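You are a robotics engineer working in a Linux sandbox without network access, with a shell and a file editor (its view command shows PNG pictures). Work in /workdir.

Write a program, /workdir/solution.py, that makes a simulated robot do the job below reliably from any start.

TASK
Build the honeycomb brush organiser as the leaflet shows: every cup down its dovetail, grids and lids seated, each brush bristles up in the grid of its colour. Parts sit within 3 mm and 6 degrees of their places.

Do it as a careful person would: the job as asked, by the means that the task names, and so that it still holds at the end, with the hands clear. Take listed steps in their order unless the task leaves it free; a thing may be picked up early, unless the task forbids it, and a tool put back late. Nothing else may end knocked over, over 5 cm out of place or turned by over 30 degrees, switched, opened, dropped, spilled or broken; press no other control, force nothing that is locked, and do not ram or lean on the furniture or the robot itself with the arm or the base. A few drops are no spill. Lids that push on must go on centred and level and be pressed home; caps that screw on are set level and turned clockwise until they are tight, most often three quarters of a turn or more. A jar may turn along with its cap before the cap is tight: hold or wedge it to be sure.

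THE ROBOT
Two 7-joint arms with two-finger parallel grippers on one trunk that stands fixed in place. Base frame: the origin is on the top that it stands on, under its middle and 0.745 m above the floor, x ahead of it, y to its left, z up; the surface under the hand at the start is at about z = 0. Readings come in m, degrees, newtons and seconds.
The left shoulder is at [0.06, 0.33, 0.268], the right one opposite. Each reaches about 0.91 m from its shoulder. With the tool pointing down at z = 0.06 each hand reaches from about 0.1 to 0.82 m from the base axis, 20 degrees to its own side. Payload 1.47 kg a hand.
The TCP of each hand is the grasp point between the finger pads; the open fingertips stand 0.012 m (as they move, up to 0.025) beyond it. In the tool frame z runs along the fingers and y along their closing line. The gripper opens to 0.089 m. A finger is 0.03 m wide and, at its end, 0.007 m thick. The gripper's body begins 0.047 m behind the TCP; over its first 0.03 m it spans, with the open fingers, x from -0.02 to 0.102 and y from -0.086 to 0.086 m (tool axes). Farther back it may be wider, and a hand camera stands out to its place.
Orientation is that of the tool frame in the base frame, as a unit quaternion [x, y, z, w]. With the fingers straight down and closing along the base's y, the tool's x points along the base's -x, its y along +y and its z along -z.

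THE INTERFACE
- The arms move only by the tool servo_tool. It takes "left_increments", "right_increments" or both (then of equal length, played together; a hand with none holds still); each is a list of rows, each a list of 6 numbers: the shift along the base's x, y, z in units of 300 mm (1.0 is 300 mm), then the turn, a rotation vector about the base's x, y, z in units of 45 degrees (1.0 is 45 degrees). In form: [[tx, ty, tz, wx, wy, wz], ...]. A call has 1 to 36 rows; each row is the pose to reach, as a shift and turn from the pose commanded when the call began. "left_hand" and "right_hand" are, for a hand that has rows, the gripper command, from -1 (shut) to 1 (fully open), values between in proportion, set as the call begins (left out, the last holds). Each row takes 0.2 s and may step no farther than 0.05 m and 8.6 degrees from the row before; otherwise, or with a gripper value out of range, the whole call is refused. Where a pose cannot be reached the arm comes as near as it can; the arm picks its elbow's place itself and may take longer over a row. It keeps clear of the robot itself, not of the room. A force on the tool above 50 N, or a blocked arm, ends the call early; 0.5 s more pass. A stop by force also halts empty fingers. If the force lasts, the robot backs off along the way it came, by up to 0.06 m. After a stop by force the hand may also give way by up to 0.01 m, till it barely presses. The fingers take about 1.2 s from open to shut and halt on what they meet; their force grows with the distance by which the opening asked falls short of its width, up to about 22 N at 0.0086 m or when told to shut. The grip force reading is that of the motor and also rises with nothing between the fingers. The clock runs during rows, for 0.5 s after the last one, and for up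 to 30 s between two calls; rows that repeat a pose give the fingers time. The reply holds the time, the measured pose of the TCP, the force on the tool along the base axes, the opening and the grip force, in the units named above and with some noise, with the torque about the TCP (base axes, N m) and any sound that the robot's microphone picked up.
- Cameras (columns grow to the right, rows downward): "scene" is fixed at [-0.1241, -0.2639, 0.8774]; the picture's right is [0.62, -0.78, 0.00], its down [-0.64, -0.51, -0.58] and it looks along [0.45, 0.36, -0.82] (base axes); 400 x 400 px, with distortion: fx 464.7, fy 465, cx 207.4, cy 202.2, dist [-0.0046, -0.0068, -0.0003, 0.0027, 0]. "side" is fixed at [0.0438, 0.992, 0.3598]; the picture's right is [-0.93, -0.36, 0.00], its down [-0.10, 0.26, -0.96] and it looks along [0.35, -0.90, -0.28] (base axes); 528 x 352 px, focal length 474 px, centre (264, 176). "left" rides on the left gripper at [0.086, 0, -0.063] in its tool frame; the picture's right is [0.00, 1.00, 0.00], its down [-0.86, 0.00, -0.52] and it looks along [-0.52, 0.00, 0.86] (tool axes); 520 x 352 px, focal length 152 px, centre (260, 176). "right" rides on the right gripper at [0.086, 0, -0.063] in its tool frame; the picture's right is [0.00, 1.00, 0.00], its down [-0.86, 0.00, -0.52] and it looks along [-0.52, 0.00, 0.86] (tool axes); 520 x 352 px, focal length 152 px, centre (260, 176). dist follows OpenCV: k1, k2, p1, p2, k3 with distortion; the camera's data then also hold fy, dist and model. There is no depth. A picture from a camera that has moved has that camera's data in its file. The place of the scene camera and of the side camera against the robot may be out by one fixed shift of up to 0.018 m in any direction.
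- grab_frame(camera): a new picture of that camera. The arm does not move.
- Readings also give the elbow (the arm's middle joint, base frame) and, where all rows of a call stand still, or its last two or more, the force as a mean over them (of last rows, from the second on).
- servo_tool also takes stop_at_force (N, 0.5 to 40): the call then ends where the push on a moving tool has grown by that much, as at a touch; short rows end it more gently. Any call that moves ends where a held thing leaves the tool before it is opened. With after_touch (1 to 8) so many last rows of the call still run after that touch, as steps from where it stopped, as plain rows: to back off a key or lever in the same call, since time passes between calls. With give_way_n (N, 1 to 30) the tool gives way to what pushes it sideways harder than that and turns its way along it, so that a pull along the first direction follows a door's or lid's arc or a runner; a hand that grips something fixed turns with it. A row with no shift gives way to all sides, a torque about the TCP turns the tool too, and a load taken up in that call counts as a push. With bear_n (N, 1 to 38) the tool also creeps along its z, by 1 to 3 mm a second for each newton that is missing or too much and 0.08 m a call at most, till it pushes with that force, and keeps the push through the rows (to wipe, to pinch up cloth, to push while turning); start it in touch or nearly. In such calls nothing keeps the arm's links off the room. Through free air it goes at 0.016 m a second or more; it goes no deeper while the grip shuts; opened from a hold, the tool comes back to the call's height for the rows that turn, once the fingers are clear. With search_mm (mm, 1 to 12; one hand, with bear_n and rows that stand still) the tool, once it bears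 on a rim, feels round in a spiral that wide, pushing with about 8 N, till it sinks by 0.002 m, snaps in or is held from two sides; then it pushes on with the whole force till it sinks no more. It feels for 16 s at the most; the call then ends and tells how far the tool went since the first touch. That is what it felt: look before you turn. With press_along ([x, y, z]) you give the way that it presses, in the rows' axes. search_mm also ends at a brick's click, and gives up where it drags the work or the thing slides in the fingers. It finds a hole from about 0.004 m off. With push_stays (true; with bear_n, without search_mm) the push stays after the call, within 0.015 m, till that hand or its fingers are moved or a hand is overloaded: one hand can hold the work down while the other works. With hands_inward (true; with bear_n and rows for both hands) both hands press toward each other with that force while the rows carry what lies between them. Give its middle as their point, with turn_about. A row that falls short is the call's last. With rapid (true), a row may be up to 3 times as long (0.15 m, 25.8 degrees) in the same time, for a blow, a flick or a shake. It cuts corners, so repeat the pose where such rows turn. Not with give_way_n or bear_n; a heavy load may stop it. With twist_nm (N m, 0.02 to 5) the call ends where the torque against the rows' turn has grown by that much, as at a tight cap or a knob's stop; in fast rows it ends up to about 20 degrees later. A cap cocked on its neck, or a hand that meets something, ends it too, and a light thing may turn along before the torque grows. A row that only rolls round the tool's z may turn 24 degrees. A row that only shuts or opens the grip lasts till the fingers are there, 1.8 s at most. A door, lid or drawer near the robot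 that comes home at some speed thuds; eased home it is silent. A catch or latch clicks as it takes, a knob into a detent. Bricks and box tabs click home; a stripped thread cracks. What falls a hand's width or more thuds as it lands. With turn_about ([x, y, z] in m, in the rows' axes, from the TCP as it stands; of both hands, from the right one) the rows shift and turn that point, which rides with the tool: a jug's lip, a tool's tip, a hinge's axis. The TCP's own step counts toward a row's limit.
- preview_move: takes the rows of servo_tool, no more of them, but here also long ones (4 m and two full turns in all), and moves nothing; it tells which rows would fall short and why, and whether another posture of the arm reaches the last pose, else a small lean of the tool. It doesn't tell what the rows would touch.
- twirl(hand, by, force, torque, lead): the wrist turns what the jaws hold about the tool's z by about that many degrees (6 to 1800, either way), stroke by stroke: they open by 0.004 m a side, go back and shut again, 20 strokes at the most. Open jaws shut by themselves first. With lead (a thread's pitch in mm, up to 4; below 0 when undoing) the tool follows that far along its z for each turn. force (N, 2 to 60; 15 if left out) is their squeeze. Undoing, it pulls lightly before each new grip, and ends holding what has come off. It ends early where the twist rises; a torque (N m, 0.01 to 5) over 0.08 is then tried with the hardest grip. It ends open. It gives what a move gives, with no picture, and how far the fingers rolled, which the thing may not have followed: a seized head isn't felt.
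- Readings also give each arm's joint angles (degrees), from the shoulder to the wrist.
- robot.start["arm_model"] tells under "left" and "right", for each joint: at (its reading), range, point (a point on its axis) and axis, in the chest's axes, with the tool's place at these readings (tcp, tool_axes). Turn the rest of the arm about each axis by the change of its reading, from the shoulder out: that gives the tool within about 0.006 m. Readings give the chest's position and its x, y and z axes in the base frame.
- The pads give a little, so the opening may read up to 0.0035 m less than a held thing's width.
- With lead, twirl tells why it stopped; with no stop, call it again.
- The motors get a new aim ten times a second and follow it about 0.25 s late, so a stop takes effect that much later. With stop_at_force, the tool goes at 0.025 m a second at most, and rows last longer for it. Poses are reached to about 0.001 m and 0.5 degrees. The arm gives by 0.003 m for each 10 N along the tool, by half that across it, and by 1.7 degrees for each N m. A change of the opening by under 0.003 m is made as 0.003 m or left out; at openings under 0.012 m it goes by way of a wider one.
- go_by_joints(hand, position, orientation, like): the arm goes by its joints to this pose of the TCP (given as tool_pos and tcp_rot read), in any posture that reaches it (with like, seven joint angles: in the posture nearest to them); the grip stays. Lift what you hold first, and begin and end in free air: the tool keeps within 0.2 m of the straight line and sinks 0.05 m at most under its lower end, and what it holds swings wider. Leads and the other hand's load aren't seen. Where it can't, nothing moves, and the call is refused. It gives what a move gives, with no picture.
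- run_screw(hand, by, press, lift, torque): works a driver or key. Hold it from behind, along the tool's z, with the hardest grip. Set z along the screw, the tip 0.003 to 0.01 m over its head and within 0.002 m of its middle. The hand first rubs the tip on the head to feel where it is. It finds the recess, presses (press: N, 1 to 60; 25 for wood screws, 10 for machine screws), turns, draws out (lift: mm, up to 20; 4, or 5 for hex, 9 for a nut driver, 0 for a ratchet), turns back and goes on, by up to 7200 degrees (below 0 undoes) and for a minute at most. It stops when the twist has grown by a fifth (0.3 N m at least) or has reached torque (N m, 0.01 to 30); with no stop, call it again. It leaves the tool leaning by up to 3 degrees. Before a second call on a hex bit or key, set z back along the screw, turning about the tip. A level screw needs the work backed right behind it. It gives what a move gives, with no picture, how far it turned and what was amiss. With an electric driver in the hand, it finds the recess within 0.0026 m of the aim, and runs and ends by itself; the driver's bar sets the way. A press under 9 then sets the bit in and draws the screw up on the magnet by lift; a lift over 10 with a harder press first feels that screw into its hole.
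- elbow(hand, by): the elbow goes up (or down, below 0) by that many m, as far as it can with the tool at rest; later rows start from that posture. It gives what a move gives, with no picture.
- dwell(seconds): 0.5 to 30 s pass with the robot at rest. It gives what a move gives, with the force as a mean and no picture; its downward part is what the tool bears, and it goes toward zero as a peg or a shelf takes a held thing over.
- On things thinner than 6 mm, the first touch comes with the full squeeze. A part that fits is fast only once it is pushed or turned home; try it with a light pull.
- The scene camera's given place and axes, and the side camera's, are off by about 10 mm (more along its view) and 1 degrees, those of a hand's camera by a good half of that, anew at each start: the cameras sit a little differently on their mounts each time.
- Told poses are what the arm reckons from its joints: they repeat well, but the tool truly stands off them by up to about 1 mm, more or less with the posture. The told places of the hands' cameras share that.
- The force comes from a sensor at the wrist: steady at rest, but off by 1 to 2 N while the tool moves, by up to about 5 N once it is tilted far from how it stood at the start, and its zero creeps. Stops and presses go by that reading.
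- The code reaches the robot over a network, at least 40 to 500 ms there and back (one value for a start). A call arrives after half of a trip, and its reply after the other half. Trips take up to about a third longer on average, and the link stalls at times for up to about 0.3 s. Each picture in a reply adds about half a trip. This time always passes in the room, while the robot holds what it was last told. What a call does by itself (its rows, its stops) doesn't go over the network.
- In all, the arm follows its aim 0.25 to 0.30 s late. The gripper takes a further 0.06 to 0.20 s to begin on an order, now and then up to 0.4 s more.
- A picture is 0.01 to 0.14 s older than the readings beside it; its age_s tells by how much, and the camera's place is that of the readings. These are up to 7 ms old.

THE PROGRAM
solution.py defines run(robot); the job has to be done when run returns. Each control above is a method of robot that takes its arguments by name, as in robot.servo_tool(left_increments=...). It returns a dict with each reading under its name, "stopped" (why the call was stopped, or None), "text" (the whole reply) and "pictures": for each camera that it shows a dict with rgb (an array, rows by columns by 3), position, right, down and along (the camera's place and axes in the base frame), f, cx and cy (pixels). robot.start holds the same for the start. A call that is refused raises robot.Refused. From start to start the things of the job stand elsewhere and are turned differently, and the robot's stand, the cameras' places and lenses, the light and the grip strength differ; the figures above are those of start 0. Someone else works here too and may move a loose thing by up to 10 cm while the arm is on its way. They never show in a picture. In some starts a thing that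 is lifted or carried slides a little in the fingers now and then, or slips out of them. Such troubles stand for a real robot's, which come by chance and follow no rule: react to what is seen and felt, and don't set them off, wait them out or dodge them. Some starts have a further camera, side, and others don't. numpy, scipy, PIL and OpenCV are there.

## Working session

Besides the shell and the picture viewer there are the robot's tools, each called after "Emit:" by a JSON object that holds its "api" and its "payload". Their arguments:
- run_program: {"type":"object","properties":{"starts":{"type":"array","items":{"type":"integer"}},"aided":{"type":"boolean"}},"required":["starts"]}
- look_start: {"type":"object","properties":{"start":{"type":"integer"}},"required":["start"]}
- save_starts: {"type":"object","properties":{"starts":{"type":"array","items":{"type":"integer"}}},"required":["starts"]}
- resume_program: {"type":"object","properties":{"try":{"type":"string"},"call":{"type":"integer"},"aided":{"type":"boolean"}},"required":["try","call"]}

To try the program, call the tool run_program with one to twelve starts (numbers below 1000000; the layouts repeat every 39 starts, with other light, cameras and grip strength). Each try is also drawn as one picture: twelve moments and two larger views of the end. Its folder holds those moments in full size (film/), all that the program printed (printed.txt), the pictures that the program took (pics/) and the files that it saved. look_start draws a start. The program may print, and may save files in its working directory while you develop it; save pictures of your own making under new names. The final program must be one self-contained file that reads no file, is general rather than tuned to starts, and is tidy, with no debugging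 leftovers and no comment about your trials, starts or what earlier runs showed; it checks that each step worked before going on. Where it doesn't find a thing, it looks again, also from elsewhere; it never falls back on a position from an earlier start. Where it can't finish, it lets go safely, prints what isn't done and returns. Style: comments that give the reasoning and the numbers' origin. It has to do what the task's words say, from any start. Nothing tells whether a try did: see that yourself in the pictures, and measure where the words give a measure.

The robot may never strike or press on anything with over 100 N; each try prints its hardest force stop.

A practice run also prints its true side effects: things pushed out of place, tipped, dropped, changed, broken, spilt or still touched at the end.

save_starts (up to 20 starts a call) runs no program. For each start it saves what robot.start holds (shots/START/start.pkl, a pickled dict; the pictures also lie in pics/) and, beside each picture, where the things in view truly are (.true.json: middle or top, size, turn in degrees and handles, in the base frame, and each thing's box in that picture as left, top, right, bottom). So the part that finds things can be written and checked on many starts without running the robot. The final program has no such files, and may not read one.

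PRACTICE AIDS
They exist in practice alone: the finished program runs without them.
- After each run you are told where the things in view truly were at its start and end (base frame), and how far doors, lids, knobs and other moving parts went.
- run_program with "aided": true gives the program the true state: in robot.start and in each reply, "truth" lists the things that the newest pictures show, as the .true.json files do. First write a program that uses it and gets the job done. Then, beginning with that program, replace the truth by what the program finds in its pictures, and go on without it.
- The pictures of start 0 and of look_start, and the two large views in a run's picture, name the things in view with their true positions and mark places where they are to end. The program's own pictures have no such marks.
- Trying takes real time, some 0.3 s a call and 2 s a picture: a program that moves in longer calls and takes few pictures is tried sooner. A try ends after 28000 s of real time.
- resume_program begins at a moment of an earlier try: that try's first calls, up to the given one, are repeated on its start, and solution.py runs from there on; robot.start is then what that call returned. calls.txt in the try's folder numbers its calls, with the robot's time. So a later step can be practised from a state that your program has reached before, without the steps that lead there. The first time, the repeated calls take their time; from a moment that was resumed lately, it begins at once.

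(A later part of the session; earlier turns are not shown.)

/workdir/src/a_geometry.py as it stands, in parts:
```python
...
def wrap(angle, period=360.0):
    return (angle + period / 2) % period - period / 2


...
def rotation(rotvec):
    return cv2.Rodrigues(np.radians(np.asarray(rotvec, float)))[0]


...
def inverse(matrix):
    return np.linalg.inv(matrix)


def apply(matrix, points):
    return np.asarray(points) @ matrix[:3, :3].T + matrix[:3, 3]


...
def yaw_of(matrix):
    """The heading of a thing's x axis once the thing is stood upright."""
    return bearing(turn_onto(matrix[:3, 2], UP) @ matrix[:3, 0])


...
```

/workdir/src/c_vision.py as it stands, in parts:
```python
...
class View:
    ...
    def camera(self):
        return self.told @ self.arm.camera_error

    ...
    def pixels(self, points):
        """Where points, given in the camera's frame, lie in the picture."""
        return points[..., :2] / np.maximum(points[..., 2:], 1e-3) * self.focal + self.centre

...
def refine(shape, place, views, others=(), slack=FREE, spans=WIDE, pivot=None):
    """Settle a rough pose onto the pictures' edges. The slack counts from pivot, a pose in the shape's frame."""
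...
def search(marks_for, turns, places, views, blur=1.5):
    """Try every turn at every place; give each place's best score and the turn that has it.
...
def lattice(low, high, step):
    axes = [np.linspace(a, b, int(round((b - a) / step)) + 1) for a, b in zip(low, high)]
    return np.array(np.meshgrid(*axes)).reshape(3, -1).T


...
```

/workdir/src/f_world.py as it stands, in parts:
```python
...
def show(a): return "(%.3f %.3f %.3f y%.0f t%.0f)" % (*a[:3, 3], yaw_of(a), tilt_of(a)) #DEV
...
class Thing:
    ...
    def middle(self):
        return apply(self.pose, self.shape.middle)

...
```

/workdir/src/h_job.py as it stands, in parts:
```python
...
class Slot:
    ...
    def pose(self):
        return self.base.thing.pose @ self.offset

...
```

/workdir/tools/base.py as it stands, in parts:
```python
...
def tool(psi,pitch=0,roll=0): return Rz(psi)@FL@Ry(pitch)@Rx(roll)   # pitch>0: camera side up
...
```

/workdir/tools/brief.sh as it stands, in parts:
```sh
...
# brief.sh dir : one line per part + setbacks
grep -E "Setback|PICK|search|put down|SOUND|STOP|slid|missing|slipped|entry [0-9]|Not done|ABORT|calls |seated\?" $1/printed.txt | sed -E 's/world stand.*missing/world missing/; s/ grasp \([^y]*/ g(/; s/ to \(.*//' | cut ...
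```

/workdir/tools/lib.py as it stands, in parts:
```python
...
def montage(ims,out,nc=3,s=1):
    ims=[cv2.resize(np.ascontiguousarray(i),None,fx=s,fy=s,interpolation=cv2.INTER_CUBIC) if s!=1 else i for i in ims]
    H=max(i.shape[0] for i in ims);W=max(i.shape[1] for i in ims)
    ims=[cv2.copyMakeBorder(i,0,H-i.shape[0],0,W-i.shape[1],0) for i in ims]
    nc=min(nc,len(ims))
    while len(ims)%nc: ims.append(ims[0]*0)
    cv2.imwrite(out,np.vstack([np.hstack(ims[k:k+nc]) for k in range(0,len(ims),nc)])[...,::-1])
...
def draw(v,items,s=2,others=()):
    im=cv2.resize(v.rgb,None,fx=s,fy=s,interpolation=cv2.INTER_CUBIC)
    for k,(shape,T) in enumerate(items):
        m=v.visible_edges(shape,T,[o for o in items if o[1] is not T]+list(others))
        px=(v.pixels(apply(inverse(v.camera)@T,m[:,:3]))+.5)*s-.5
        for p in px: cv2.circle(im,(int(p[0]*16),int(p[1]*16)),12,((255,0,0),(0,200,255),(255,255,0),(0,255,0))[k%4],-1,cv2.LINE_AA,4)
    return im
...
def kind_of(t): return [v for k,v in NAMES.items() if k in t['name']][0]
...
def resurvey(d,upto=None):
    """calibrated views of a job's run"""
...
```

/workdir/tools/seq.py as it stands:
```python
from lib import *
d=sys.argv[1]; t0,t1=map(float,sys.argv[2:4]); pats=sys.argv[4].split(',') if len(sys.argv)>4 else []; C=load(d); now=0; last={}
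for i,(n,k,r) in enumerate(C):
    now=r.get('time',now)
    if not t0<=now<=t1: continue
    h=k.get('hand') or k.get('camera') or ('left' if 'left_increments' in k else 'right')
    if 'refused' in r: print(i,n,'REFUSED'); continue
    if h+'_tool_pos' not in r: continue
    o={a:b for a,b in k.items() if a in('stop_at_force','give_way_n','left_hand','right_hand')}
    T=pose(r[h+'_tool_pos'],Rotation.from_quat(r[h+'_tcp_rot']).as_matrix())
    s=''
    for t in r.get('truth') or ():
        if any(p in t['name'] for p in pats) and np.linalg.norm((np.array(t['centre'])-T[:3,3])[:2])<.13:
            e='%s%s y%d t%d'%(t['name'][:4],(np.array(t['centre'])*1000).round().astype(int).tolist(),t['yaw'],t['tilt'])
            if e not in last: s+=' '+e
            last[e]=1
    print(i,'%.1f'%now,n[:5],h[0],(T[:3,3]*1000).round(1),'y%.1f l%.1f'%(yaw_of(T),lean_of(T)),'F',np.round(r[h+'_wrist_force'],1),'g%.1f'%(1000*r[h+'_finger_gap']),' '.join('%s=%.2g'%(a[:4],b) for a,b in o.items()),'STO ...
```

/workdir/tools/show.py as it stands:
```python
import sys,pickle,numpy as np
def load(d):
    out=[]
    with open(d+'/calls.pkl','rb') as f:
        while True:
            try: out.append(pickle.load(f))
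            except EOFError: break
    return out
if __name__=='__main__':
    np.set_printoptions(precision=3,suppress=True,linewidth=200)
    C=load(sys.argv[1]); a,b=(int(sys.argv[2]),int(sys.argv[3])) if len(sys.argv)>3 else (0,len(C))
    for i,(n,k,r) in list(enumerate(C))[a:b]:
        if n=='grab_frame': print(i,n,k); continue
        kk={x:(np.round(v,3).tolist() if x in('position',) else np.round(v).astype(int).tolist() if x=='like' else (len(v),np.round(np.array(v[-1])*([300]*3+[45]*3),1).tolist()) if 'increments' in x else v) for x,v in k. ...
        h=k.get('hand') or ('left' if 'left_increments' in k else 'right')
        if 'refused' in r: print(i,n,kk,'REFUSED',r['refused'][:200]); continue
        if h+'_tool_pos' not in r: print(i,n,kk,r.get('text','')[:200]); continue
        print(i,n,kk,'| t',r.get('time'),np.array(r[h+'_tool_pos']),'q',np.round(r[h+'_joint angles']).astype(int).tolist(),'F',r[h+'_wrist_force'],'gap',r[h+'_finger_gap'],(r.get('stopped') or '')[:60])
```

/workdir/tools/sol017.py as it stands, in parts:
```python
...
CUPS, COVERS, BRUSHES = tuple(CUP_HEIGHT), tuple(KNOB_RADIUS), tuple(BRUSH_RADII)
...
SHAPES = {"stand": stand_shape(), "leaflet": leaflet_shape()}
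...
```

```bash
cd /workdir && grep -vE "travel|  free|rail |ends " runs/021_start22/printed.txt | sed -E 's/world stand.*missing/world missing/' | cut -c1-140 | sed -n '/PICK purple grid/,/seated? purple grid/p' | grep -v "lower 5" | head -120
```

```text
504 PICK purple grid (0.314 0.007 0.007 y-6 t0) left grasp (0.000 -0.000 0.039 y-90 t0) cost 0.0 0.0 0.3  to (0.411 0.180 0.095 y28 t0)
508 sight purple grid 0.62 54 like 1.00 d(0.6 -0.7 -0.2|-0.1 -0.6 0.0)
511 sight purple grid 0.54 66 like 1.00 d(-0.5 -0.1 1.2|0.2 1.1 -0.3)
514 down d(0.9 -0.2 0.4|-0.1 -0.0 -0.4) [ 0.2 -0.6 -0.1]
516 grip 0.0120 [ 0.2 -0.7  0. ]
521 held purple grid d(-0.6 1.0 0.1|-0.1 0.1 -0.7) TRUE(-0.5 0.6 -0.2 t1/0.3)
521 stand 0.47 222 d(-0.1 0.1 -0.0|-0.0 -0.0 0.4)
521 base 0.29 50 d(-0.3 0.3 0.0|-0.0 -0.0 -0.0)
523 held purple grid d(-0.4 1.1 -0.1|-0.1 0.2 -0.2) TRUE(-0.3 -0.0 -0.6 t1/0.4)
523 stand 0.48 220 d(0.2 -0.1 -0.0|-0.0 -0.0 0.5)
523 base 0.28 51 d(0.4 -0.2 0.0|0.0 0.0 0.1)
528 entry [ 0. -0.  0.] d(0.1 1.0 0.2|0.2 0.1 0.2) [ 0.3  0.  -0.7]
531 lower 10 d(1.3 -0.0 8.4|0.3 0.0 0.2) [0.1 0.4 0.7]
535 entry [ 1.5 -1.   0. ] d(1.6 -0.6 -0.6|0.3 0.0 0.2) [ 0.2  0.1 -0.3]
538 lower 10 d(2.4 -1.3 8.4|-0.1 -0.1 0.2) [ 0.  -0.2  1. ]
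541 entry [0.1 1.8 0. ] d(-0.7 2.1 -0.4|-0.1 -0.1 -0.2) [ 0.   0.  -0.6]
544 lower 10 d(0.3 1.4 8.0|-0.4 -0.3 -0.2) [ 0.1 -0.2  0.4]
547 entry [-1.6 -0.8  0. ] d(-1.9 -0.1 0.1|0.0 -0.0 0.2) [ 0.   0.1 -0.7]
550 lower 10 d(-1.0 -0.6 7.9|0.1 -0.2 0.2) [0.3 0.8 1.1]
554 entry [1.6 0.8 0. ] d(1.5 1.3 0.3|0.0 -0.0 0.2) [ 0.3 -0.2 -0.6]
557 lower 10 d(1.8 0.8 8.4|0.0 -0.0 0.2) [ 0.8 -0.1 -0.1]
560 entry [-1.5  1.   0. ] d(-1.0 1.4 0.6|-0.0 -0.1 -0.2) [ 0.2 -0.3 -0.6]
563 lower 10 d(-0.8 0.9 7.6|-0.3 -0.4 -0.4) [-0.2  0.2  0.6]
566 entry [-0.1 -1.8  0. ] d(-0.6 -1.8 0.7|0.2 -0.3 0.1) [ 0.2 -0.1 -0.7]
569 lower 10 d(-0.3 -2.0 7.9|-0.0 -0.3 0.0) [ 0.1 -0.3  0.5]
Setback: the purple grid does not find its way in.
573 held purple grid d(-1.1 1.3 -0.5|-0.3 0.4 -0.4) TRUE(0.8 0.7 -1.8 t1/0.4)
573 stand 0.46 227 d(-0.1 0.2 -0.0|-0.0 -0.0 -0.1)
573 base 0.30 53 d(0.6 0.4 0.0|-0.0 0.0 0.3)
575 held purple grid d(-1.1 1.3 -0.4|-0.3 0.4 -0.2) TRUE(0.6 0.2 -1.1 t1/0.5)
575 stand 0.46 220 d(-0.2 -0.1 -0.0|-0.0 -0.0 0.1)
575 base 0.22 51 d(0.3 0.1 0.0|-0.0 0.0 0.1)
579 entry [ 0. -0.  0.] d(-0.1 0.1 0.1|0.1 -0.0 0.2) [ 0.2 -0.1 -0.4]
582 lower 10 d(0.1 -0.9 8.0|-0.1 -0.2 0.0) [ 0.6 -0.1  0.3]
585 entry [ 1.5 -1.   0. ] d(1.1 -0.6 -0.2|0.3 0.1 0.1) [ 0.1 -0.2 -0.4]
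588 lower 10 d(1.9 -1.4 8.0|0.1 -0.0 -0.1) [0.  0.1 0.6]
590 entry [0.1 1.8 0. ] d(0.1 1.7 0.3|0.2 -0.0 -0.1) [ 0.2 -0.1 -0.3]
593 lower 10 d(0.4 1.0 8.0|-0.1 -0.2 -0.1) [ 0.5 -0.2  0.2]
596 entry [-1.6 -0.8  0. ] d(-1.4 -1.0 -0.2|0.4 0.0 0.3) [ 0.2 -0.2 -0.4]
598 lower 10 d(-0.7 -1.4 8.1|0.2 -0.0 0.3) [ 0.  -0.1  0.9]
602 entry [1.6 0.8 0. ] d(2.1 1.6 0.1|0.2 -0.0 -0.1) [ 0.2 -0.1 -0.1]
605 lower 10 d(2.9 1.2 8.3|0.2 -0.0 -0.1) [0.  0.3 0.3]
608 entry [-1.5  1.   0. ] d(-0.9 0.5 0.3|-0.5 0.1 -0.1) [-0.3  0.  -0.5]
611 lower 10 d(-0.5 0.6 7.8|-0.4 0.1 -0.1) [ 0.2 -0.4  0.7]
614 entry [-0.1 -1.8  0. ] d(0.3 -2.0 -0.2|0.1 0.4 0.3) [-0.1  0.  -0.7]
617 lower 10 d(0.4 -2.5 8.0|-0.1 0.2 0.3) [ 0.4 -0.3  0.9]
Setback: the purple grid does not find its way in.
622 held purple grid d(-1.3 1.2 -0.5|-0.2 0.2 -0.1) TRUE(1.0 0.4 -1.0 t0/0.3)
622 stand 0.46 227 d(-0.1 0.1 -0.0|-0.0 0.0 -0.3)
622 base 0.25 54 d(0.5 0.3 0.0|-0.0 0.0 0.3)
623 held purple grid d(-1.3 1.2 -0.7|-0.3 0.1 0.1) TRUE(0.4 -0.1 -1.0 t0/0.3)
623 stand 0.47 223 d(0.0 0.1 -0.0|-0.0 -0.0 0.1)
623 base 0.21 51 d(-0.1 0.2 0.0|-0.0 -0.0 0.1)
628 entry [ 0. -0.  0.] d(-0.0 0.4 0.3|0.0 -0.3 0.2) [ 0.2  0.1 -0.6]
631 lower 10 d(0.7 -0.4 8.2|-0.4 -0.3 0.1) [ 0.1 -0.2  0.5]
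633 entry [ 1.5 -1.   0. ] d(1.8 -0.9 0.2|0.1 -0.1 0.1) [ 0.3 -0.2 -0.6]
636 lower 10 d(2.1 -1.2 8.4|0.1 -0.1 0.0) [0.6 0.1 0.8]
638 entry [0.1 1.8 0. ] d(0.4 1.8 0.2|0.2 0.1 0.0) [ 0.1  0.  -0.2]
641 lower 10 d(0.9 2.0 8.3|-0.0 -0.1 -0.1) [-0.2  0.   0.5]
645 entry [-1.6 -0.8  0. ] d(-1.2 -0.6 -0.5|0.0 0.0 -0.1) [ 0.2  0.3 -0.5]
647 lower 10 d(-1.2 -1.4 8.3|-0.0 -0.1 0.0) [0.2 0.4 0.9]
651 entry [1.6 0.8 0. ] d(0.7 1.1 -0.2|-0.0 -0.1 -0.1) [ 0.2 -0.2 -0.3]
654 lower 10 d(1.5 0.4 8.2|-0.0 -0.1 -0.1) [0.3 0.  0.5]
657 entry [-1.5  1.   0. ] d(-1.2 1.4 -0.4|-0.2 0.4 0.4) [ 0.4  0.  -0.6]
660 lower 10 d(-0.8 0.4 8.5|-0.2 0.4 0.4) [-0.1 -0.4  0.1]
663 entry [-0.1 -1.8  0. ] d(-0.5 -2.0 0.4|-0.0 -0.1 -0.1) [ 0.1 -0.1 -0.6]
666 lower 10 d(0.3 -1.9 8.1|-0.0 -0.1 -0.1) [0.5 0.  0.6]
Setback: the purple grid does not find its way in.
670 held purple grid d(-1.3 1.2 -0.6|-0.2 0.0 -0.0) TRUE(0.6 0.3 -1.2 t0/0.1)
670 stand 0.45 228 d(0.2 -0.1 -0.0|-0.0 0.0 -0.1)
670 base 0.27 52 d(0.4 0.1 0.0|-0.0 0.0 0.3)
672 held purple grid d(-1.4 1.2 -0.6|-0.3 -0.0 0.1) TRUE(0.5 0.4 -1.5 t0/0.1)
672 stand 0.46 223 d(0.0 -0.0 -0.0|0.0 -0.0 0.1)
672 base 0.23 51 d(-0.1 0.2 0.0|-0.0 -0.0 0.1)
677 entry [ 0. -0.  0.] d(-0.5 -0.1 0.5|-0.4 -0.1 -0.3) [-0.1 -0.2 -0.3]
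680 lower 10 d(1.2 -0.0 7.9|-0.4 -0.1 -0.3) [-0.1 -0.3  0.6]
684 entry [ 1.5 -1.   0. ] d(2.0 -1.3 -0.3|0.1 -0.0 -0.2) [-0.2 -0.1 -0.4]
686 lower 10 d(2.1 -2.1 8.2|0.1 -0.0 -0.2) [0.2 0.1 1. ]
690 entry [0.1 1.8 0. ] d(0.9 2.1 0.3|0.1 -0.0 -0.3) [ 0.1 -0.2 -0.1]
693 lower 10 d(1.0 1.4 8.0|-0.1 0.0 -0.2) [-0.1  0.   0.8]
695 entry [-1.6 -0.8  0. ] d(-1.8 -0.9 0.0|-0.1 0.0 -0.2) [-0.3  0.2 -0.5]
698 lower 10 d(-0.9 -1.1 8.1|-0.0 -0.1 -0.2) [ 0.2 -0.2  0.6]
701 entry [1.6 0.8 0. ] d(1.4 -0.3 0.2|0.1 -0.4 -0.3) [ 0.1  0.  -0.4]
704 lower 10 d(1.9 0.2 8.2|0.1 -0.4 -0.3) [0.2 0.6 1.1]
707 entry [-1.5  1.   0. ] d(-1.1 1.2 0.1|0.0 0.0 -0.2) [ 0.1 -0.2 -0.2]
710 lower 10 d(-1.6 0.5 7.9|-0.0 -0.1 -0.2) [0.2 0.  0.4]
714 entry [-0.1 -1.8  0. ] d(0.0 -0.7 -0.9|0.0 0.0 -0.2) [-0.2  0.  -0.7]
716 lower 10 d(-0.1 -1.7 8.3|0.0 0.0 -0.2) [0.3 0.5 0.2]
Setback: the purple grid does not find its way in.
720 put down purple grid (0.460 0.080 0.000 y45 t0)
721 held purple grid d(-1.5 1.2 -0.4|-0.2 -0.2 -0.0) TRUE(0.8 -0.3 -0.9 t0/0.0)
732 sight purple grid 0.69 53 like 1.00 d(1.7 -0.3 0.2|0.0 0.2 -0.2)
732 PICK purple grid (0.462 0.081 -0.001 y45 t0) left grasp (0.000 -0.000 0.039 y-90 t0) cost 0.0 0.0 0.3  to (0.412 0.180 0.095 y28 t0)
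735 sight purple grid 0.67 53 like 1.00 d(0.2 -0.0 0.4|0.2 0.2 0.2)
738 sight purple grid 0.59 68 like 1.00 d(-0.6 -0.2 0.2|-1.6 -0.2 0.2)
742 down d(-0.1 0.2 0.1|0.5 0.1 -0.2) [ 0.1  0.2 -0.3]
743 grip 0.0120 [ 0.   0.2 -0.3]
748 held purple grid d(-0.5 1.0 -0.2|-0.1 0.1 0.4) TRUE(0.2 -0.1 -0.5 t1/0.3)
748 stand 0.48 229 d(-0.1 0.2 -0.0|-0.0 0.0 -0.1)
748 base 0.33 53 d(0.2 0.1 0.0|-0.0 0.0 0.3)
750 held purple grid d(-0.5 1.0 -0.1|-0.1 -0.1 0.4) TRUE(0.3 0.7 -0.2 t1/0.6)
750 stand 0.43 219 d(0.2 -0.3 -0.0|-0.0 -0.0 0.3)
750 base 0.20 51 d(-0.1 0.2 0.0|-0.0 0.0 0.1)
755 entry [ 0. -0.  0.] d(-0.1 0.0 -0.6|-0.1 -0.1 0.1) [ 0.2 -0.2 -0.8]
757 lower 10 d(0.6 -0.5 8.3|-0.2 -0.3 0.0) [ 0.  -0.1 -0.3]
761 entry [ 1.5 -1.   0. ] d(2.4 -1.6 0.9|0.3 -0.1 0.0) [ 0.   0.5 -0.5]
764 lower 10 d(1.8 -1.8 8.3|0.2 0.0 0.0) [-0.3  0.1  0.8]
767 entry [0.1 1.8 0. ] d(0.0 2.3 0.5|-0.5 0.2 0.0) [-0.1 -0.1 -0.4]
770 lower 10 d(0.4 2.2 7.9|-0.6 -0.2 0.0) [ 0.1 -0.2  0.5]
773 entry [-1.6 -0.8  0. ] d(-1.7 -0.6 0.4|0.4 0.3 0.0) [ 0.   0.5 -0.6]
776 lower 10 d(-1.8 -1.0 8.6|0.3 0.2 0.0) [0.5 0.3 0.3]
780 entry [1.6 0.8 0. ] d(0.7 0.2 -0.7|-0.0 0.0 0.0) [ 0.3  0.6 -0.6]
782 lower 10 d(1.4 0.6 7.9|-0.1 -0.2 0.0) [ 0.2  0.1 -0.1]
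785 entry [-1.5  1.   0. ] d(-1.6 1.0 -0.1|-0.1 -0.2 0.0) [ 0.6  0.  -0.8]
788 lower 10 d(-1.2 0.6 8.2|-0.1 -0.2 0.0) [0.1 0.5 0.8]
791 entry [-0.1 -1.8  0. ] d(-0.2 -2.3 0.2|-0.2 -0.1 -0.5) [ 0.2  0.  -0.3]
794 lower 10 d(0.0 -2.3 8.1|-0.2 -0.1 -0.5) [0.4 0.  0.2]
Setback: the purple grid does not find its way in.
798 held purple grid d(-0.9 1.2 -0.4|-0.2 0.1 0.8) TRUE(0.5 0.5 -1.0 t0/0.4)
798 stand 0.46 224 d(0.4 0.2 -0.0|-0.0 0.0 -0.1)
```

```bash
cd /workdir && cat > tools/est.py <<'EOF'
from lib import *
# est.py DIR t... : estimates of built things against truth at these times, and overlay
d=sys.argv[1]; C,A,V,stand=resurvey(d); ims=[]
for t in map(float,sys.argv[2:]):
    v=min(V,key=lambda v:abs(v.t-t)); r=C[v.n][2]; s=r['snap']; out=[]
    for k,p,b in s['things']:
        c=[x for x in r.get('truth') or () if kind_of(x)==k]
        if not b or not c: continue
        m=apply(p,(.0031 if k in CUPS else 0,0,SHAPES[k].middle[2])); x=min(c,key=lambda x:np.linalg.norm(m-x['centre']))
        e=(x['centre']-m)*1000
        if np.linalg.norm(e)<30: out.append('%s(%.1f %.1f %.1f y%.0f t%d)'%(k[:8],*e,wrap(x['yaw']-yaw_of(p)-180*(k in CUPS),60),x['tilt']))
    print('%.0f'%v.t,'true-est',' '.join(out))
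    items=[(SHAPES[k],p) for k,p,b in s['things'] if k!='leaflet']
    if s['held']: items.append((SHAPES[s['held']],v.tool@inverse(s['grasp'])))
    ims.append(draw(v,items,3)[150:750,480:1080])
montage(ims,'v/a.png',2)
EOF
./py tools/est.py runs/021_start22 523 575; grep -E "seated\? tall|base " runs/021_start22/printed.txt | cut -c1-140 | awk 'NR<12 || NR>26' | head -40
```

```text
523 true-est stand(-0.9 -0.3 -5.5 y0 t0) tall(-1.1 -0.1 -0.0 y0 t0) low(-0.4 0.2 0.0 y-0 t0) medium(-1.1 0.5 0.0 y1 t0) medium(0.1 -0.3 -0.0 y-1 t0) tall(-1.7 5.3 -0.0 y2 t0)
575 true-est stand(-0.9 -0.4 -5.5 y0 t0) tall(-1.0 -0.5 -0.0 y-0 t0) low(-0.3 0.3 0.0 y-1 t0) medium(-1.4 0.4 0.0 y1 t0) medium(0.4 -0.4 -0.0 y-2 t0) tall(-0.9 3.9 -0.0 y3 t0)
176 seated? tall 0.56 75 d(-0.8 -1.1 0.9|-1.3 0.7 0.2) home 0.56 d(-0.1 0.3 0.0|-0.0 0.0 0.1)
221 seated? tall 0.57 81 d(0.2 -2.4 -0.4|-3.2 -1.4 -1.9) home 0.43 d(-0.8 -0.2 0.0|-0.0 0.0 -2.1)
489 base 0.52 44 d(-0.0 -0.1 -0.0|0.0 -0.0 0.2)
491 base 0.62 27 d(-0.0 0.1 -0.0|-0.0 0.0 0.0)
521 base 0.29 50 d(-0.3 0.3 0.0|-0.0 -0.0 -0.0)
523 base 0.28 51 d(0.4 -0.2 0.0|0.0 0.0 0.1)
573 base 0.30 53 d(0.6 0.4 0.0|-0.0 0.0 0.3)
575 base 0.22 51 d(0.3 0.1 0.0|-0.0 0.0 0.1)
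622 base 0.25 54 d(0.5 0.3 0.0|-0.0 0.0 0.3)
623 base 0.21 51 d(-0.1 0.2 0.0|-0.0 -0.0 0.1)
670 base 0.27 52 d(0.4 0.1 0.0|-0.0 0.0 0.3)
1030 base 0.60 34 d(0.3 0.1 0.0|0.0 -0.0 -0.3)
1062 base 0.49 74 d(-0.1 0.1 0.0|-0.0 0.0 -0.0)
1065 base 0.53 62 d(-0.1 0.0 0.0|-0.0 -0.0 0.0)
1114 base 0.58 71 d(0.3 0.7 -0.0|0.0 0.0 -0.1)
1116 base 0.58 58 d(0.2 0.1 -0.0|0.0 0.0 -0.1)
1150 base 0.68 71 d(-0.2 0.3 -0.0|0.0 -0.0 -0.3)
1153 base 0.62 74 d(-0.1 0.2 -0.0|-0.0 0.0 -0.1)
1186 base 0.63 67 d(-0.5 0.9 -0.0|-0.0 0.0 0.1)
1189 base 0.56 64 d(-0.3 0.6 -0.0|-0.0 0.0 0.2)
1224 base 0.58 67 d(-0.9 1.0 -0.0|-0.0 -0.0 0.1)
1228 base 0.53 59 d(-0.1 0.6 0.0|0.0 0.0 -0.0)
1264 base 0.54 58 d(0.6 -0.1 0.0|0.0 0.0 -0.0)
1266 base 0.51 54 d(0.6 -0.0 0.0|-0.0 0.0 0.1)
1300 base 0.55 62 d(0.3 -1.3 -0.0|0.0 0.0 -0.1)
1306 base 0.44 56 d(0.5 -0.1 0.0|0.0 0.0 0.1)
1339 seated? tall 0.63 159 d(0.5 0.8 1.5|-0.7 0.0 2.1) home 0.56 d(0.4 1.1 0.0|-0.0 0.0 1.5)
1339 seated? tall 0.59 167 d(0.5 -2.2 1.4|0.3 -0.2 -0.9) home 0.51 d(0.2 -1.4 0.0|0.0 -0.0 -1.2)
```

View /workdir/v/a.png

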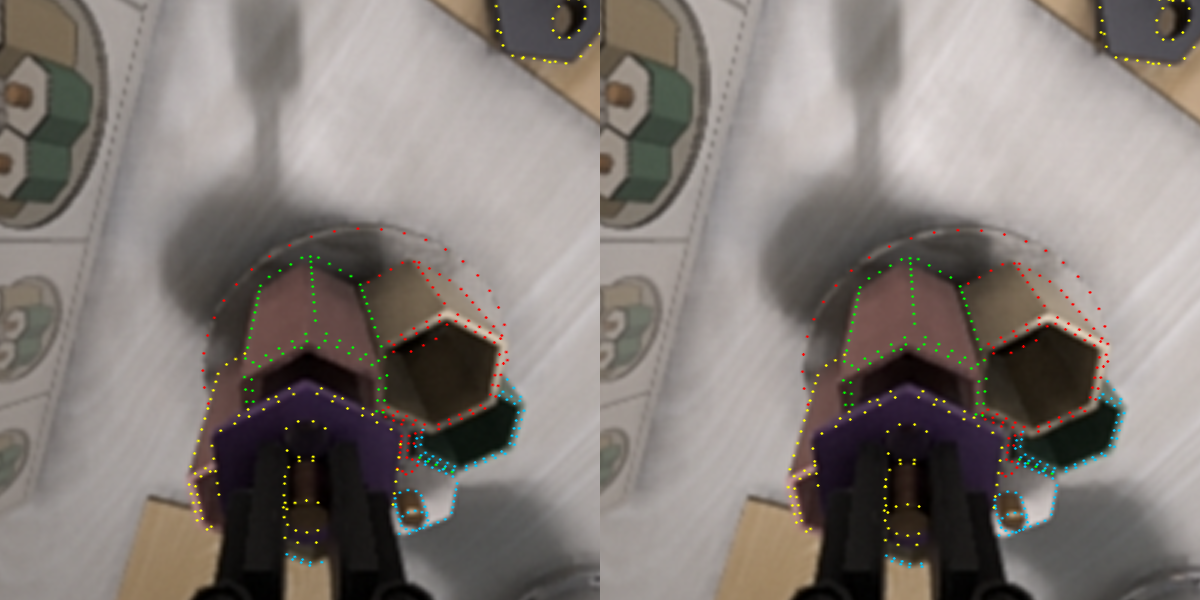

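```bash
cd /workdir && grep -vE "travel|  free|rail |ends |stand [0-9]|held |lower|entry" runs/021_start9/printed.txt | sed -E 's/world stand.*(tall[^;]*;[^;]*tall[^;]*;).*missing/world \1 missing/' | cut -c1-200 | head -30; ./py - <<'EOF'
from lib import *
C=load('runs/021_start9'); last=None; t=0
for i,(n,k,r) in enumerate(C):
    t=r.get('time',t)
    for x in r.get('truth') or ():
        if 'tall' in x['name'] and x['centre'][1]>.3 and x['centre'][0]>.4:
            cur=(tuple(x['centre']),x['yaw'],x['tilt'])
            if cur!=last: print(i,t,n,cur); last=cur
    if t>400: break
EOF
```

```text
37 calibrated left 6 0.82 (0.211 0.188 0.000 y10 t0) d(0.7 3.8 -16.1|0.1 0.6 0.1)
72 calibrated right 5 0.74 (0.211 0.188 0.000 y-110 t0) d(4.2 -0.2 0.5|0.3 0.6 -0.4)
72 world stand(0.211 0.188 0.000 y-110 t0); leaflet(0.500 0.244 0.002 y-4 t30); black brush(0.365 -0.067 0.009 y-0 t1); black brush(0.366 -0.156 0.009 y-6 t0); black brush(0.408 -0.112 0.009 y0 t0); p
148 world stand(0.211 0.188 0.000 y-110 t0); leaflet(0.500 0.244 0.002 y-4 t30); black brush(0.365 -0.067 0.009 y-0 t1); black brush(0.366 -0.156 0.009 y-6 t0); black brush(0.408 -0.112 0.009 y0 t0); 
165 PICK tall (0.223 0.382 0.008 y101 t0) left grasp (-0.011 -0.006 0.084 y30 t30) cost 0.3 0.2 0.0  to (0.263 0.197 0.012 y-170 t0)
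169 sight tall 0.65 66 like 0.54 d(-0.0 0.0 0.8|0.0 0.1 -0.1)
170 sight tall 0.78 67 like 0.69 d(0.3 0.3 0.7|0.1 -0.1 -0.5)
173 down d(0.2 -0.3 0.3|0.2 -0.1 0.2) [-0.2 -0.1  0.1]
175 grip 0.0511 [-0.2 -0.1  0.2]
   REFUSED go_by_joints it found no way there; nothing moved
199 seated? tall 0.82 67 d(-0.7 -0.4 0.1|-0.1 0.3 -0.0) home 0.82 d(-0.5 -0.4 0.0|-0.0 0.0 -0.0)
245 world stand(0.211 0.188 0.000 y-110 t0); leaflet(0.500 0.244 0.002 y-4 t30); black brush(0.365 -0.067 0.009 y-0 t1); black brush(0.366 -0.156 0.009 y-6 t0); black brush(0.408 -0.112 0.009 y0 t0); 
Setback: no grasp fits a tall.
303 world stand(0.211 0.188 0.000 y-110 t0); leaflet(0.500 0.244 0.002 y-4 t30); black brush(0.365 -0.067 0.009 y-0 t1); black brush(0.366 -0.156 0.009 y-6 t0); black brush(0.408 -0.112 0.009 y0 t0); 
Setback: no grasp fits a tall.
347 world stand(0.211 0.188 0.000 y-110 t0); leaflet(0.500 0.244 0.002 y-4 t30); black brush(0.365 -0.067 0.009 y-0 t1); black brush(0.366 -0.156 0.009 y-6 t0); black brush(0.408 -0.112 0.009 y0 t0); 
Setback: no grasp fits a tall.
394 world stand(0.211 0.188 0.000 y-110 t0); leaflet(0.500 0.244 0.002 y-4 t30); black brush(0.365 -0.067 0.009 y-0 t1); black brush(0.366 -0.156 0.009 y-6 t0); black brush(0.408 -0.112 0.009 y0 t0); 
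Setback: no grasp fits a tall.
438 world stand(0.211 0.188 0.000 y-110 t0); leaflet(0.500 0.244 0.002 y-4 t30); black brush(0.365 -0.067 0.009 y-0 t1); black brush(0.366 -0.156 0.009 y-6 t0); black brush(0.408 -0.112 0.009 y0 t0); 
Setback: no grasp fits a tall.
482 world stand(0.211 0.188 0.000 y-110 t0); leaflet(0.500 0.244 0.002 y-4 t30); black brush(0.365 -0.067 0.009 y-0 t1); black brush(0.366 -0.156 0.009 y-6 t0); black brush(0.408 -0.112 0.009 y0 t0); 
Setback: no grasp fits a tall.
527 world stand(0.211 0.188 0.000 y-110 t0); leaflet(0.500 0.244 0.002 y-4 t30); black brush(0.365 -0.067 0.009 y-0 t1); black brush(0.366 -0.156 0.009 y-6 t0); black brush(0.408 -0.112 0.009 y0 t0); 
Setback: no grasp fits a tall.
572 world stand(0.211 0.188 0.000 y-110 t0); leaflet(0.500 0.244 0.002 y-4 t30); black brush(0.365 -0.067 0.009 y-0 t1); black brush(0.366 -0.156 0.009 y-6 t0); black brush(0.408 -0.112 0.009 y0 t0); 
Setback: no grasp fits a tall.
616 world stand(0.211 0.188 0.000 y-110 t0); leaflet(0.500 0.244 0.002 y-4 t30); black brush(0.365 -0.067 0.009 y-0 t1); black brush(0.366 -0.156 0.009 y-6 t0); black brush(0.408 -0.112 0.009 y0 t0); 
Setback: no grasp fits a tall.
625 PICK medium (0.277 0.472 0.008 y85 t0) left grasp (-0.008 -0.005 0.067 y30 t15) cost 0.2 0.6 0.5 F to (0.229 0.238 0.012 y-110 t0)
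0 0.0 start ((0.476, 0.406, 0.043), -101.0, 59)
85 153.9 go_by_joints ((0.482, 0.406, 0.024), -87.0, 90)
```

```bash
cd /workdir && grep -E "world " runs/021_start9/printed.txt | head -3 | tr ';' '\n' | grep -E "tall|missing|world" | cut -c1-170; ./py - <<'EOF'
from lib import *
C,A,V,stand=resurvey('runs/021_start9')
P=np.array([.48,.406,.03]); ims=[]
for v in V:
    px=v.pixels(apply(inverse(v.camera),P))
    if v.t<200 and np.linalg.norm(v.camera[:3,3]-P)<.34 and 60<px[0]<460 and 50<px[1]<300:
        x,y=px.astype(int); im=cv2.resize(v.rgb[y-50:y+50,x-60:x+60],None,fx=3,fy=3,interpolation=cv2.INTER_CUBIC); cv2.putText(im,'%.0f'%v.t,(5,20),0,.7,(255,255,0),2); ims.append(im)
print(len(ims)); montage(ims[:8],'v/a.png',4)
EOF
```

```text
72 world stand(0.211 0.188 0.000 y-110 t0)
 tall(0.223 0.382 0.008 y101 t0)[[0, -12, -19, -24, -23, -15], [-30, -30, -30, -30, -30, -30]]
 tall(0.436 0.399 0.021 y65 t60)[[0, -13, -30, -29, -9, -7], [-4, -7, -6, -26, -30, -12]] missing ['purple grid']
148 world stand(0.211 0.188 0.000 y-110 t0)
 tall(0.223 0.382 0.008 y101 t0)[[0, -12, -19, -24, -23, -15], [-30, -30, -30, -30, -30, -30]]
 tall(0.436 0.399 0.021 y65 t60)[[0, -13, -30, -29, -9, -7], [-4, -7, -6, -26, -30, -12]]
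 purple grid(0.369 0.158 -0.001 y-11 t1) missing []
245 world stand(0.211 0.188 0.000 y-110 t0)
 tall(0.262 0.197 0.012 y-170 t0)[[0, -13, -19, -24, -23, -15], [-30, -30, -30, -30, -30, -30]]
 tall(0.436 0.400 0.025 y64 t90)[[0, -12, -26, -19, -9, -9], [-9, -9, -9, -19, -28, -18]] missing []
10
```

View /workdir/v/a.png

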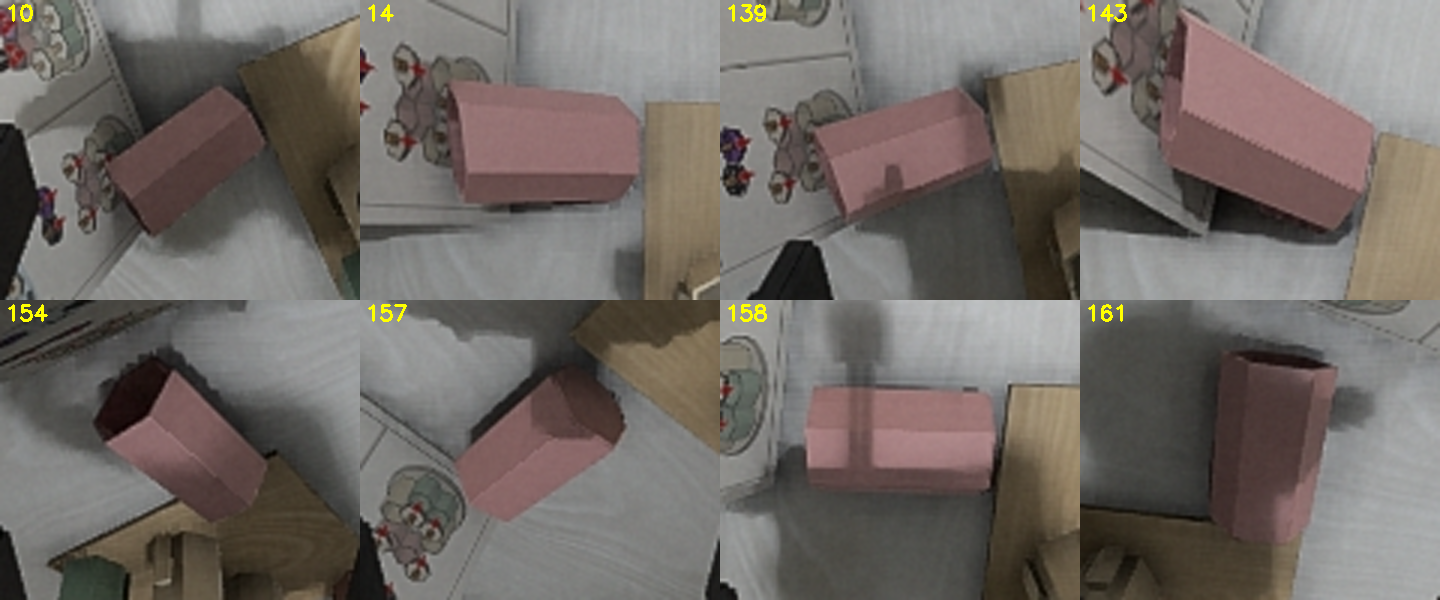

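```bash
cd /workdir && ./py tools/seq.py runs/021_start9 135 162 | cut -c1-110; ./py - <<'EOF'
from lib import *
C,A,V,stand=resurvey('runs/021_start9')
for t0,t1 in ((0,40),(125,146),(150,163),(200,300)):
    vs=[v for v in V if t0<v.t<t1 and v.arm.name=='left'][:10]
    shape, places = SHAPES["leaflet"], lattice((0.36, -0.1, 0), (0.7, 0.5, 0), 0.004)
    turns = [rotation((0, 0, yaw)) @ rotation((0, 30, 0)) for yaw in range(-40, 41, 2)]
    scores, best = search(lambda view, turn: shape.marks[::2], turns, places, vs)
    k = scores.argmax()
    fit = refine(shape, pose(places[k], turns[best[k]]), vs, slack=(3, 3, 1, 0.3, 0.5, 1), pivot=np.eye(4))
    print(t0,t1,len(vs),show(fit.pose),'%.2f'%fit.support)
EOF
ls runs/021_start9; grep -v "^[0-9]" runs/021_start9/printed.txt | tail -5
```

```text
73 137.0 go_by l [283.6 318.  216.6] y60.6 l15.0 F [-0.2 -0.4 -0.1] g88.8   
75 138.7 go_by l [419.7 406.8 215.9] y80.2 l15.2 F [ 0.2 -0.1 -0.3] g88.8   
77 140.4 go_by l [231.7 484.5 217.2] y106.8 l15.0 F [ 0.  -0.2  0.2] g88.8   
79 143.0 go_by l [391.5 564.  216.8] y104.3 l15.0 F [ 0.1 -0.2  0.1] g88.8   
81 145.4 go_by l [206.4 628.9 216.9] y130.8 l14.9 F [-0.2 -0.1  0.1] g88.8   
83 148.0 go_by l [372.2 715.9 216.9] y124.1 l15.0 F [ 0.  -0.1  0.2] g88.8   
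85 153.9 go_by l [550.4 353.1 161.6] y144.0 l14.9 F [-0.8  0.   1. ] g88.8   
87 156.8 go_by l [411.6 341.4 161.9] y44.9 l15.0 F [ 0.  -0.2  0.2] g88.8   
89 158.4 go_by l [475.6 405.8 179.9] y91.8 l5.1 F [0.  0.  0.2] g88.8   
91 161.4 go_by l [475.4 406.2 180. ] y-169.4 l5.0 F [0.1 0.1 0.2] g88.8   
0 40 10 (0.498 0.243 0.002 y-3 t31) 0.53
125 146 7 (0.499 0.242 0.001 y-3 t31) 0.51
150 163 4 (0.529 0.235 0.002 y-7 t30) 0.56
200 300 10 (0.532 0.233 0.001 y-7 t29) 0.54
calls.pkl
calls.txt
film
film.png
pics
printed.txt
solution.py
Setback: no grasp fits a black brush.
Setback: no grasp fits a black brush.
Not done: these parts are not in their places: tall, purple grid, black brush, purple brush, purple brush, purple brush.
DEV ABORT
calls 611 sim 1274.1 real 2381 cpu 954
```

```bash
cd /workdir && for s in 22 4 11 5 14 36; do echo "== $s"; grep -B2 -A1 -E "Setback" runs/021_start$s/printed.txt | grep -vE "lower|entry|^--|held|stand [0-9]|  free" | sed -E 's/world stand.*missing/world missing/' | cut -c1-150 | uniq | head -28; done
```

```text
== 22
   SOUND 218 heard: thud
Setback: the left hand was stopped on its way.
Setback: the purple grid does not find its way in.
572 travel left (0.413 0.180 0.169 y71 t180) [23, -12, 0, 140, 0, 52, -38] 1
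Setback: the purple grid does not find its way in.
620 travel left (0.413 0.180 0.169 y51 t179) [23, -12, 0, 140, -1, 52, -38] 1
Setback: the purple grid does not find its way in.
669 travel left (0.413 0.180 0.169 y-8 t180) [23, -12, 0, 140, 0, 52, -38] 1
Setback: the purple grid does not find its way in.
720 put down purple grid (0.460 0.080 0.000 y45 t0)
Setback: the purple grid does not find its way in.
797 travel left (0.412 0.181 0.169 y-146 t180) [23, -12, 0, 140, 0, 52, -38] 1
Setback: the purple grid does not find its way in.
847 travel left (0.413 0.181 0.168 y-42 t180) [23, -12, 0, 140, 0, 52, -38] 1
Setback: the purple grid does not find its way in.
898 travel left (0.413 0.181 0.168 y6 t180) [23, -12, 0, 140, 0, 52, -37] 1
== 4
Setback: the tall does not go down into its place.
217 travel left (0.235 0.244 0.206 y83 t120) [-33, -37, 0, 165, 41, 98, -143] 1
Setback: the tall does not go down into its place.
242 travel left (0.235 0.245 0.204 y83 t120) [-33, -36, 0, 165, 41, 97, -143] 1
Setback: the tall does not go down into its place.
264 travel left (0.235 0.244 0.206 y83 t120) [-33, -37, 0, 165, 41, 98, -143] 1
Setback: the tall does not go down into its place.
285 put down tall (0.322 0.082 0.000 y-135 t0)
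310 sight tall 0.15 71 like 1.00 d(2.7 0.9 -0.8|0.2 -0.6 -0.4)
Setback: the tall is not where it was.
310 travel left (0.320 0.081 0.216 y41 t175) [41, -20, 0, 139, 6, 62, -101] 1
   REFUSED go_by_joints it found no way there; nothing moved
Setback: the left arm cannot swing there: it found no way there; nothing moved.
586 PICK medium (0.233 0.471 0.005 y10 t12) left grasp (-0.003 -0.002 0.070 y30 t0) cost 0.0 0.2 0.5 F to (0.180 0.235 0.012 y-67 t0)
   SOUND 295 heard: thud
Setback: the left arm was stopped in its swing.
The part has slipped out of the fingers.
   REFUSED go_by_joints it found no way there; nothing moved
Setback: the left arm cannot swing there: it found no way there; nothing moved.
822 travel left (0.144 0.191 0.179 y163 t180) [141, -56, -45, 157, 142, -74, 147] 4
1015 base 0.66 44 d(0.1 0.1 0.0|0.0 -0.0 -0.2)
Setback: the lid or its place has shifted.
1019 travel left (0.168 0.143 0.176 y-34 t177) [59, -51, 0, 165, 1, 69, -151] 1
== 11
== 5
== 14
== 36
```

```bash
cd /workdir && sed -n '/^577 PICK medium/,/^6[0-9][0-9] seated/p' runs/021_start4/printed.txt | grep -E "travel|REFUSED|Setback|PICK|grip" | cut -c1-150; sed -n '/^[78][0-9][0-9] PICK low/,/^83. /p' runs/021_start4/printed.txt | grep -E "travel|REFUSED|Setback|PICK|grip" | cut -c1-150 | tail -14;  sed -n '/SOUND 218/,+6p' runs/021_start22/printed.txt | cut -c1-170; ./py - <<'EOF'
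from lib import *
C=load('runs/021_start4'); t=0
for i,(n,k,r) in enumerate(C):
    t=r.get('time',t)
    if n=='go_by_joints' and (574<t<600 or 812<t<830): print(i,t,np.round(k['like']).astype(int),np.round(k['position'],3),'REF' if 'refused' in r else np.round(r['left_joint angles']).astype(int))
EOF
```

```text
577 PICK medium (0.233 0.471 0.005 y10 t12) left grasp (-0.003 -0.002 0.070 y30 t0) cost 0.0 0.6 0.5 F to (0.180 0.235 0.012 y-67 t0)
577 travel left (0.208 0.467 0.157 y148 t168) [-128, -46, 45, 160, -132, -66, 103] 2
   REFUSED go_by_joints it found no way there; nothing moved
   REFUSED go_by_joints it found no way there; nothing moved
   REFUSED go_by_joints it found no way there; nothing moved
Setback: the left arm cannot swing there: it found no way there; nothing moved.
586 PICK medium (0.233 0.471 0.005 y10 t12) left grasp (-0.003 -0.002 0.070 y30 t0) cost 0.0 0.2 0.5 F to (0.180 0.235 0.012 y-67 t0)
586 travel left (0.208 0.467 0.157 y148 t168) [-87, -28, 20, 155, -153, -50, 134] 1
600 grip 0.0513 [ 0.4 -0.2  0.8]
603 travel left (0.177 0.237 0.201 y-154 t180) [5, -36, 20, 152, -167, -63, 158] 1
1422 travel left (0.307 0.199 0.349 y142 t145) [35, -9, -3, 107, -4, 117, -6] 1
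1425 travel left (0.248 0.119 0.349 y142 t145) [48, -8, -3, 106, 4, 117, 9] 1
1428 travel left (0.278 0.159 0.409 y142 t145) [41, -7, -3, 95, 0, 127, 2] 1
1431 travel left (0.337 0.239 0.389 y142 t145) [29, -6, -3, 98, -8, 123, -14] 1
1433 travel left (0.218 0.079 0.389 y142 t145) [54, -5, -3, 97, 9, 122, 16] 1
1437 travel left (0.278 0.159 0.329 y142 t145) [41, -9, -3, 111, 0, 114, 2] 1
1463 travel left (0.241 0.143 0.226 y39 t175) [42, -43, 0, 153, 5, 71, -101] 1
1467 travel left (0.241 0.143 0.226 y109 t175) [44, -49, 0, 157, 2, 67, -28] 1
1470 travel left (0.241 0.143 0.226 y-131 t175) [50, -43, 0, 153, -5, 71, 101] 1
1475 travel left (0.260 0.211 0.228 y-106 t165) [16, -53, 0, 159, 16, 75, 86] 1
1478 travel left (0.308 0.166 0.228 y-161 t165) [25, -25, 0, 140, 11, 76, 41] 1
1481 travel left (0.275 0.081 0.228 y119 t165) [51, -15, 0, 131, -3, 79, -9] 1
1484 travel left (0.186 0.099 0.228 y39 t165) [73, -38, 0, 150, -14, 74, -63] 1
1487 travel left (0.205 0.777 0.300 y-146 t180) [-72, -2, 0, 107, 0, 75, 0] 2
   SOUND 218 heard: thud
Setback: the left hand was stopped on its way.
   STOP 219 servo_tool stopped in row 1 (left hand): the held thing left the tool; the commanded pose is now the measured one
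The part has slipped out of the fingers.
370 travel left (0.441 0.588 0.180 y119 t175) [-36, 2, 0, 123, 6, 56, -101] 1
371 travel left (0.441 0.588 0.180 y149 t175) [-36, 0, 0, 126, 6, 52, -70] 1
373 travel left (0.441 0.588 0.180 y-131 t175) [-34, -2, 0, 129, -2, 48, 17] 1
261 577.4 [-26 -10   0 136  -6  55 101] [0.409 0.518 0.18 ] [-27 -10   2 136  -6  55 101]
263 582.1 [-88 -32  28 150 -82 -18 102] [0.395 0.644 0.306] [-82 -30  23 151 -79 -15  98]
264 582.1 [-128  -46   45  160 -132  -66  103] [0.208 0.467 0.157] REF
265 584.3 [-105  -38   34  155 -106  -40  100] [0.332 0.575 0.227] [-104  -38   33  156 -106  -40  100]
266 584.3 [-128  -46   45  160 -132  -66  103] [0.208 0.467 0.157] REF
267 586.2 [-116  -42   39  158 -119  -53  101] [0.274 0.527 0.182] [-113  -41   38  157 -120  -51  103]
268 586.2 [-128  -46   45  160 -132  -66  103] [0.208 0.467 0.157] REF
269 589.6 [ -87  -28   20  155 -153  -50  134] [0.208 0.467 0.157] [ -88  -28   20  155 -153  -50  133]
368 815.2 [-37 -39  44 145 -64 -70  49] [ 0.365 -0.005  0.438] [-40 -40  45 145 -64 -72  50]
369 815.2 [ -24  -56   45  157 -142  -74   16] [0.144 0.191 0.179] REF
370 817.7 [ -32  -48   45  151 -103  -73   33] [0.234 0.032 0.262] [ -33  -49   45  151 -103  -74   33]
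371 817.7 [ -24  -56   45  157 -142  -74   16] [0.144 0.191 0.179] REF
372 819.9 [ -28  -53   45  154 -122  -74   25] [0.181 0.102 0.205] [ -28  -52   45  154 -123  -74   25]
373 819.9 [ -24  -56   45  157 -142  -74   16] [0.144 0.191 0.179] REF
375 825.3 [  2 -53  23 154 -56 -74  55] [ 0.152 -0.024  0.546] [  3 -53  22 154 -57 -73  54]
376 828.1 [ 32 -54   0 155  10 -74  86] [0.242 0.27  0.744] [ 32 -54   0 155  10 -74  85]
```

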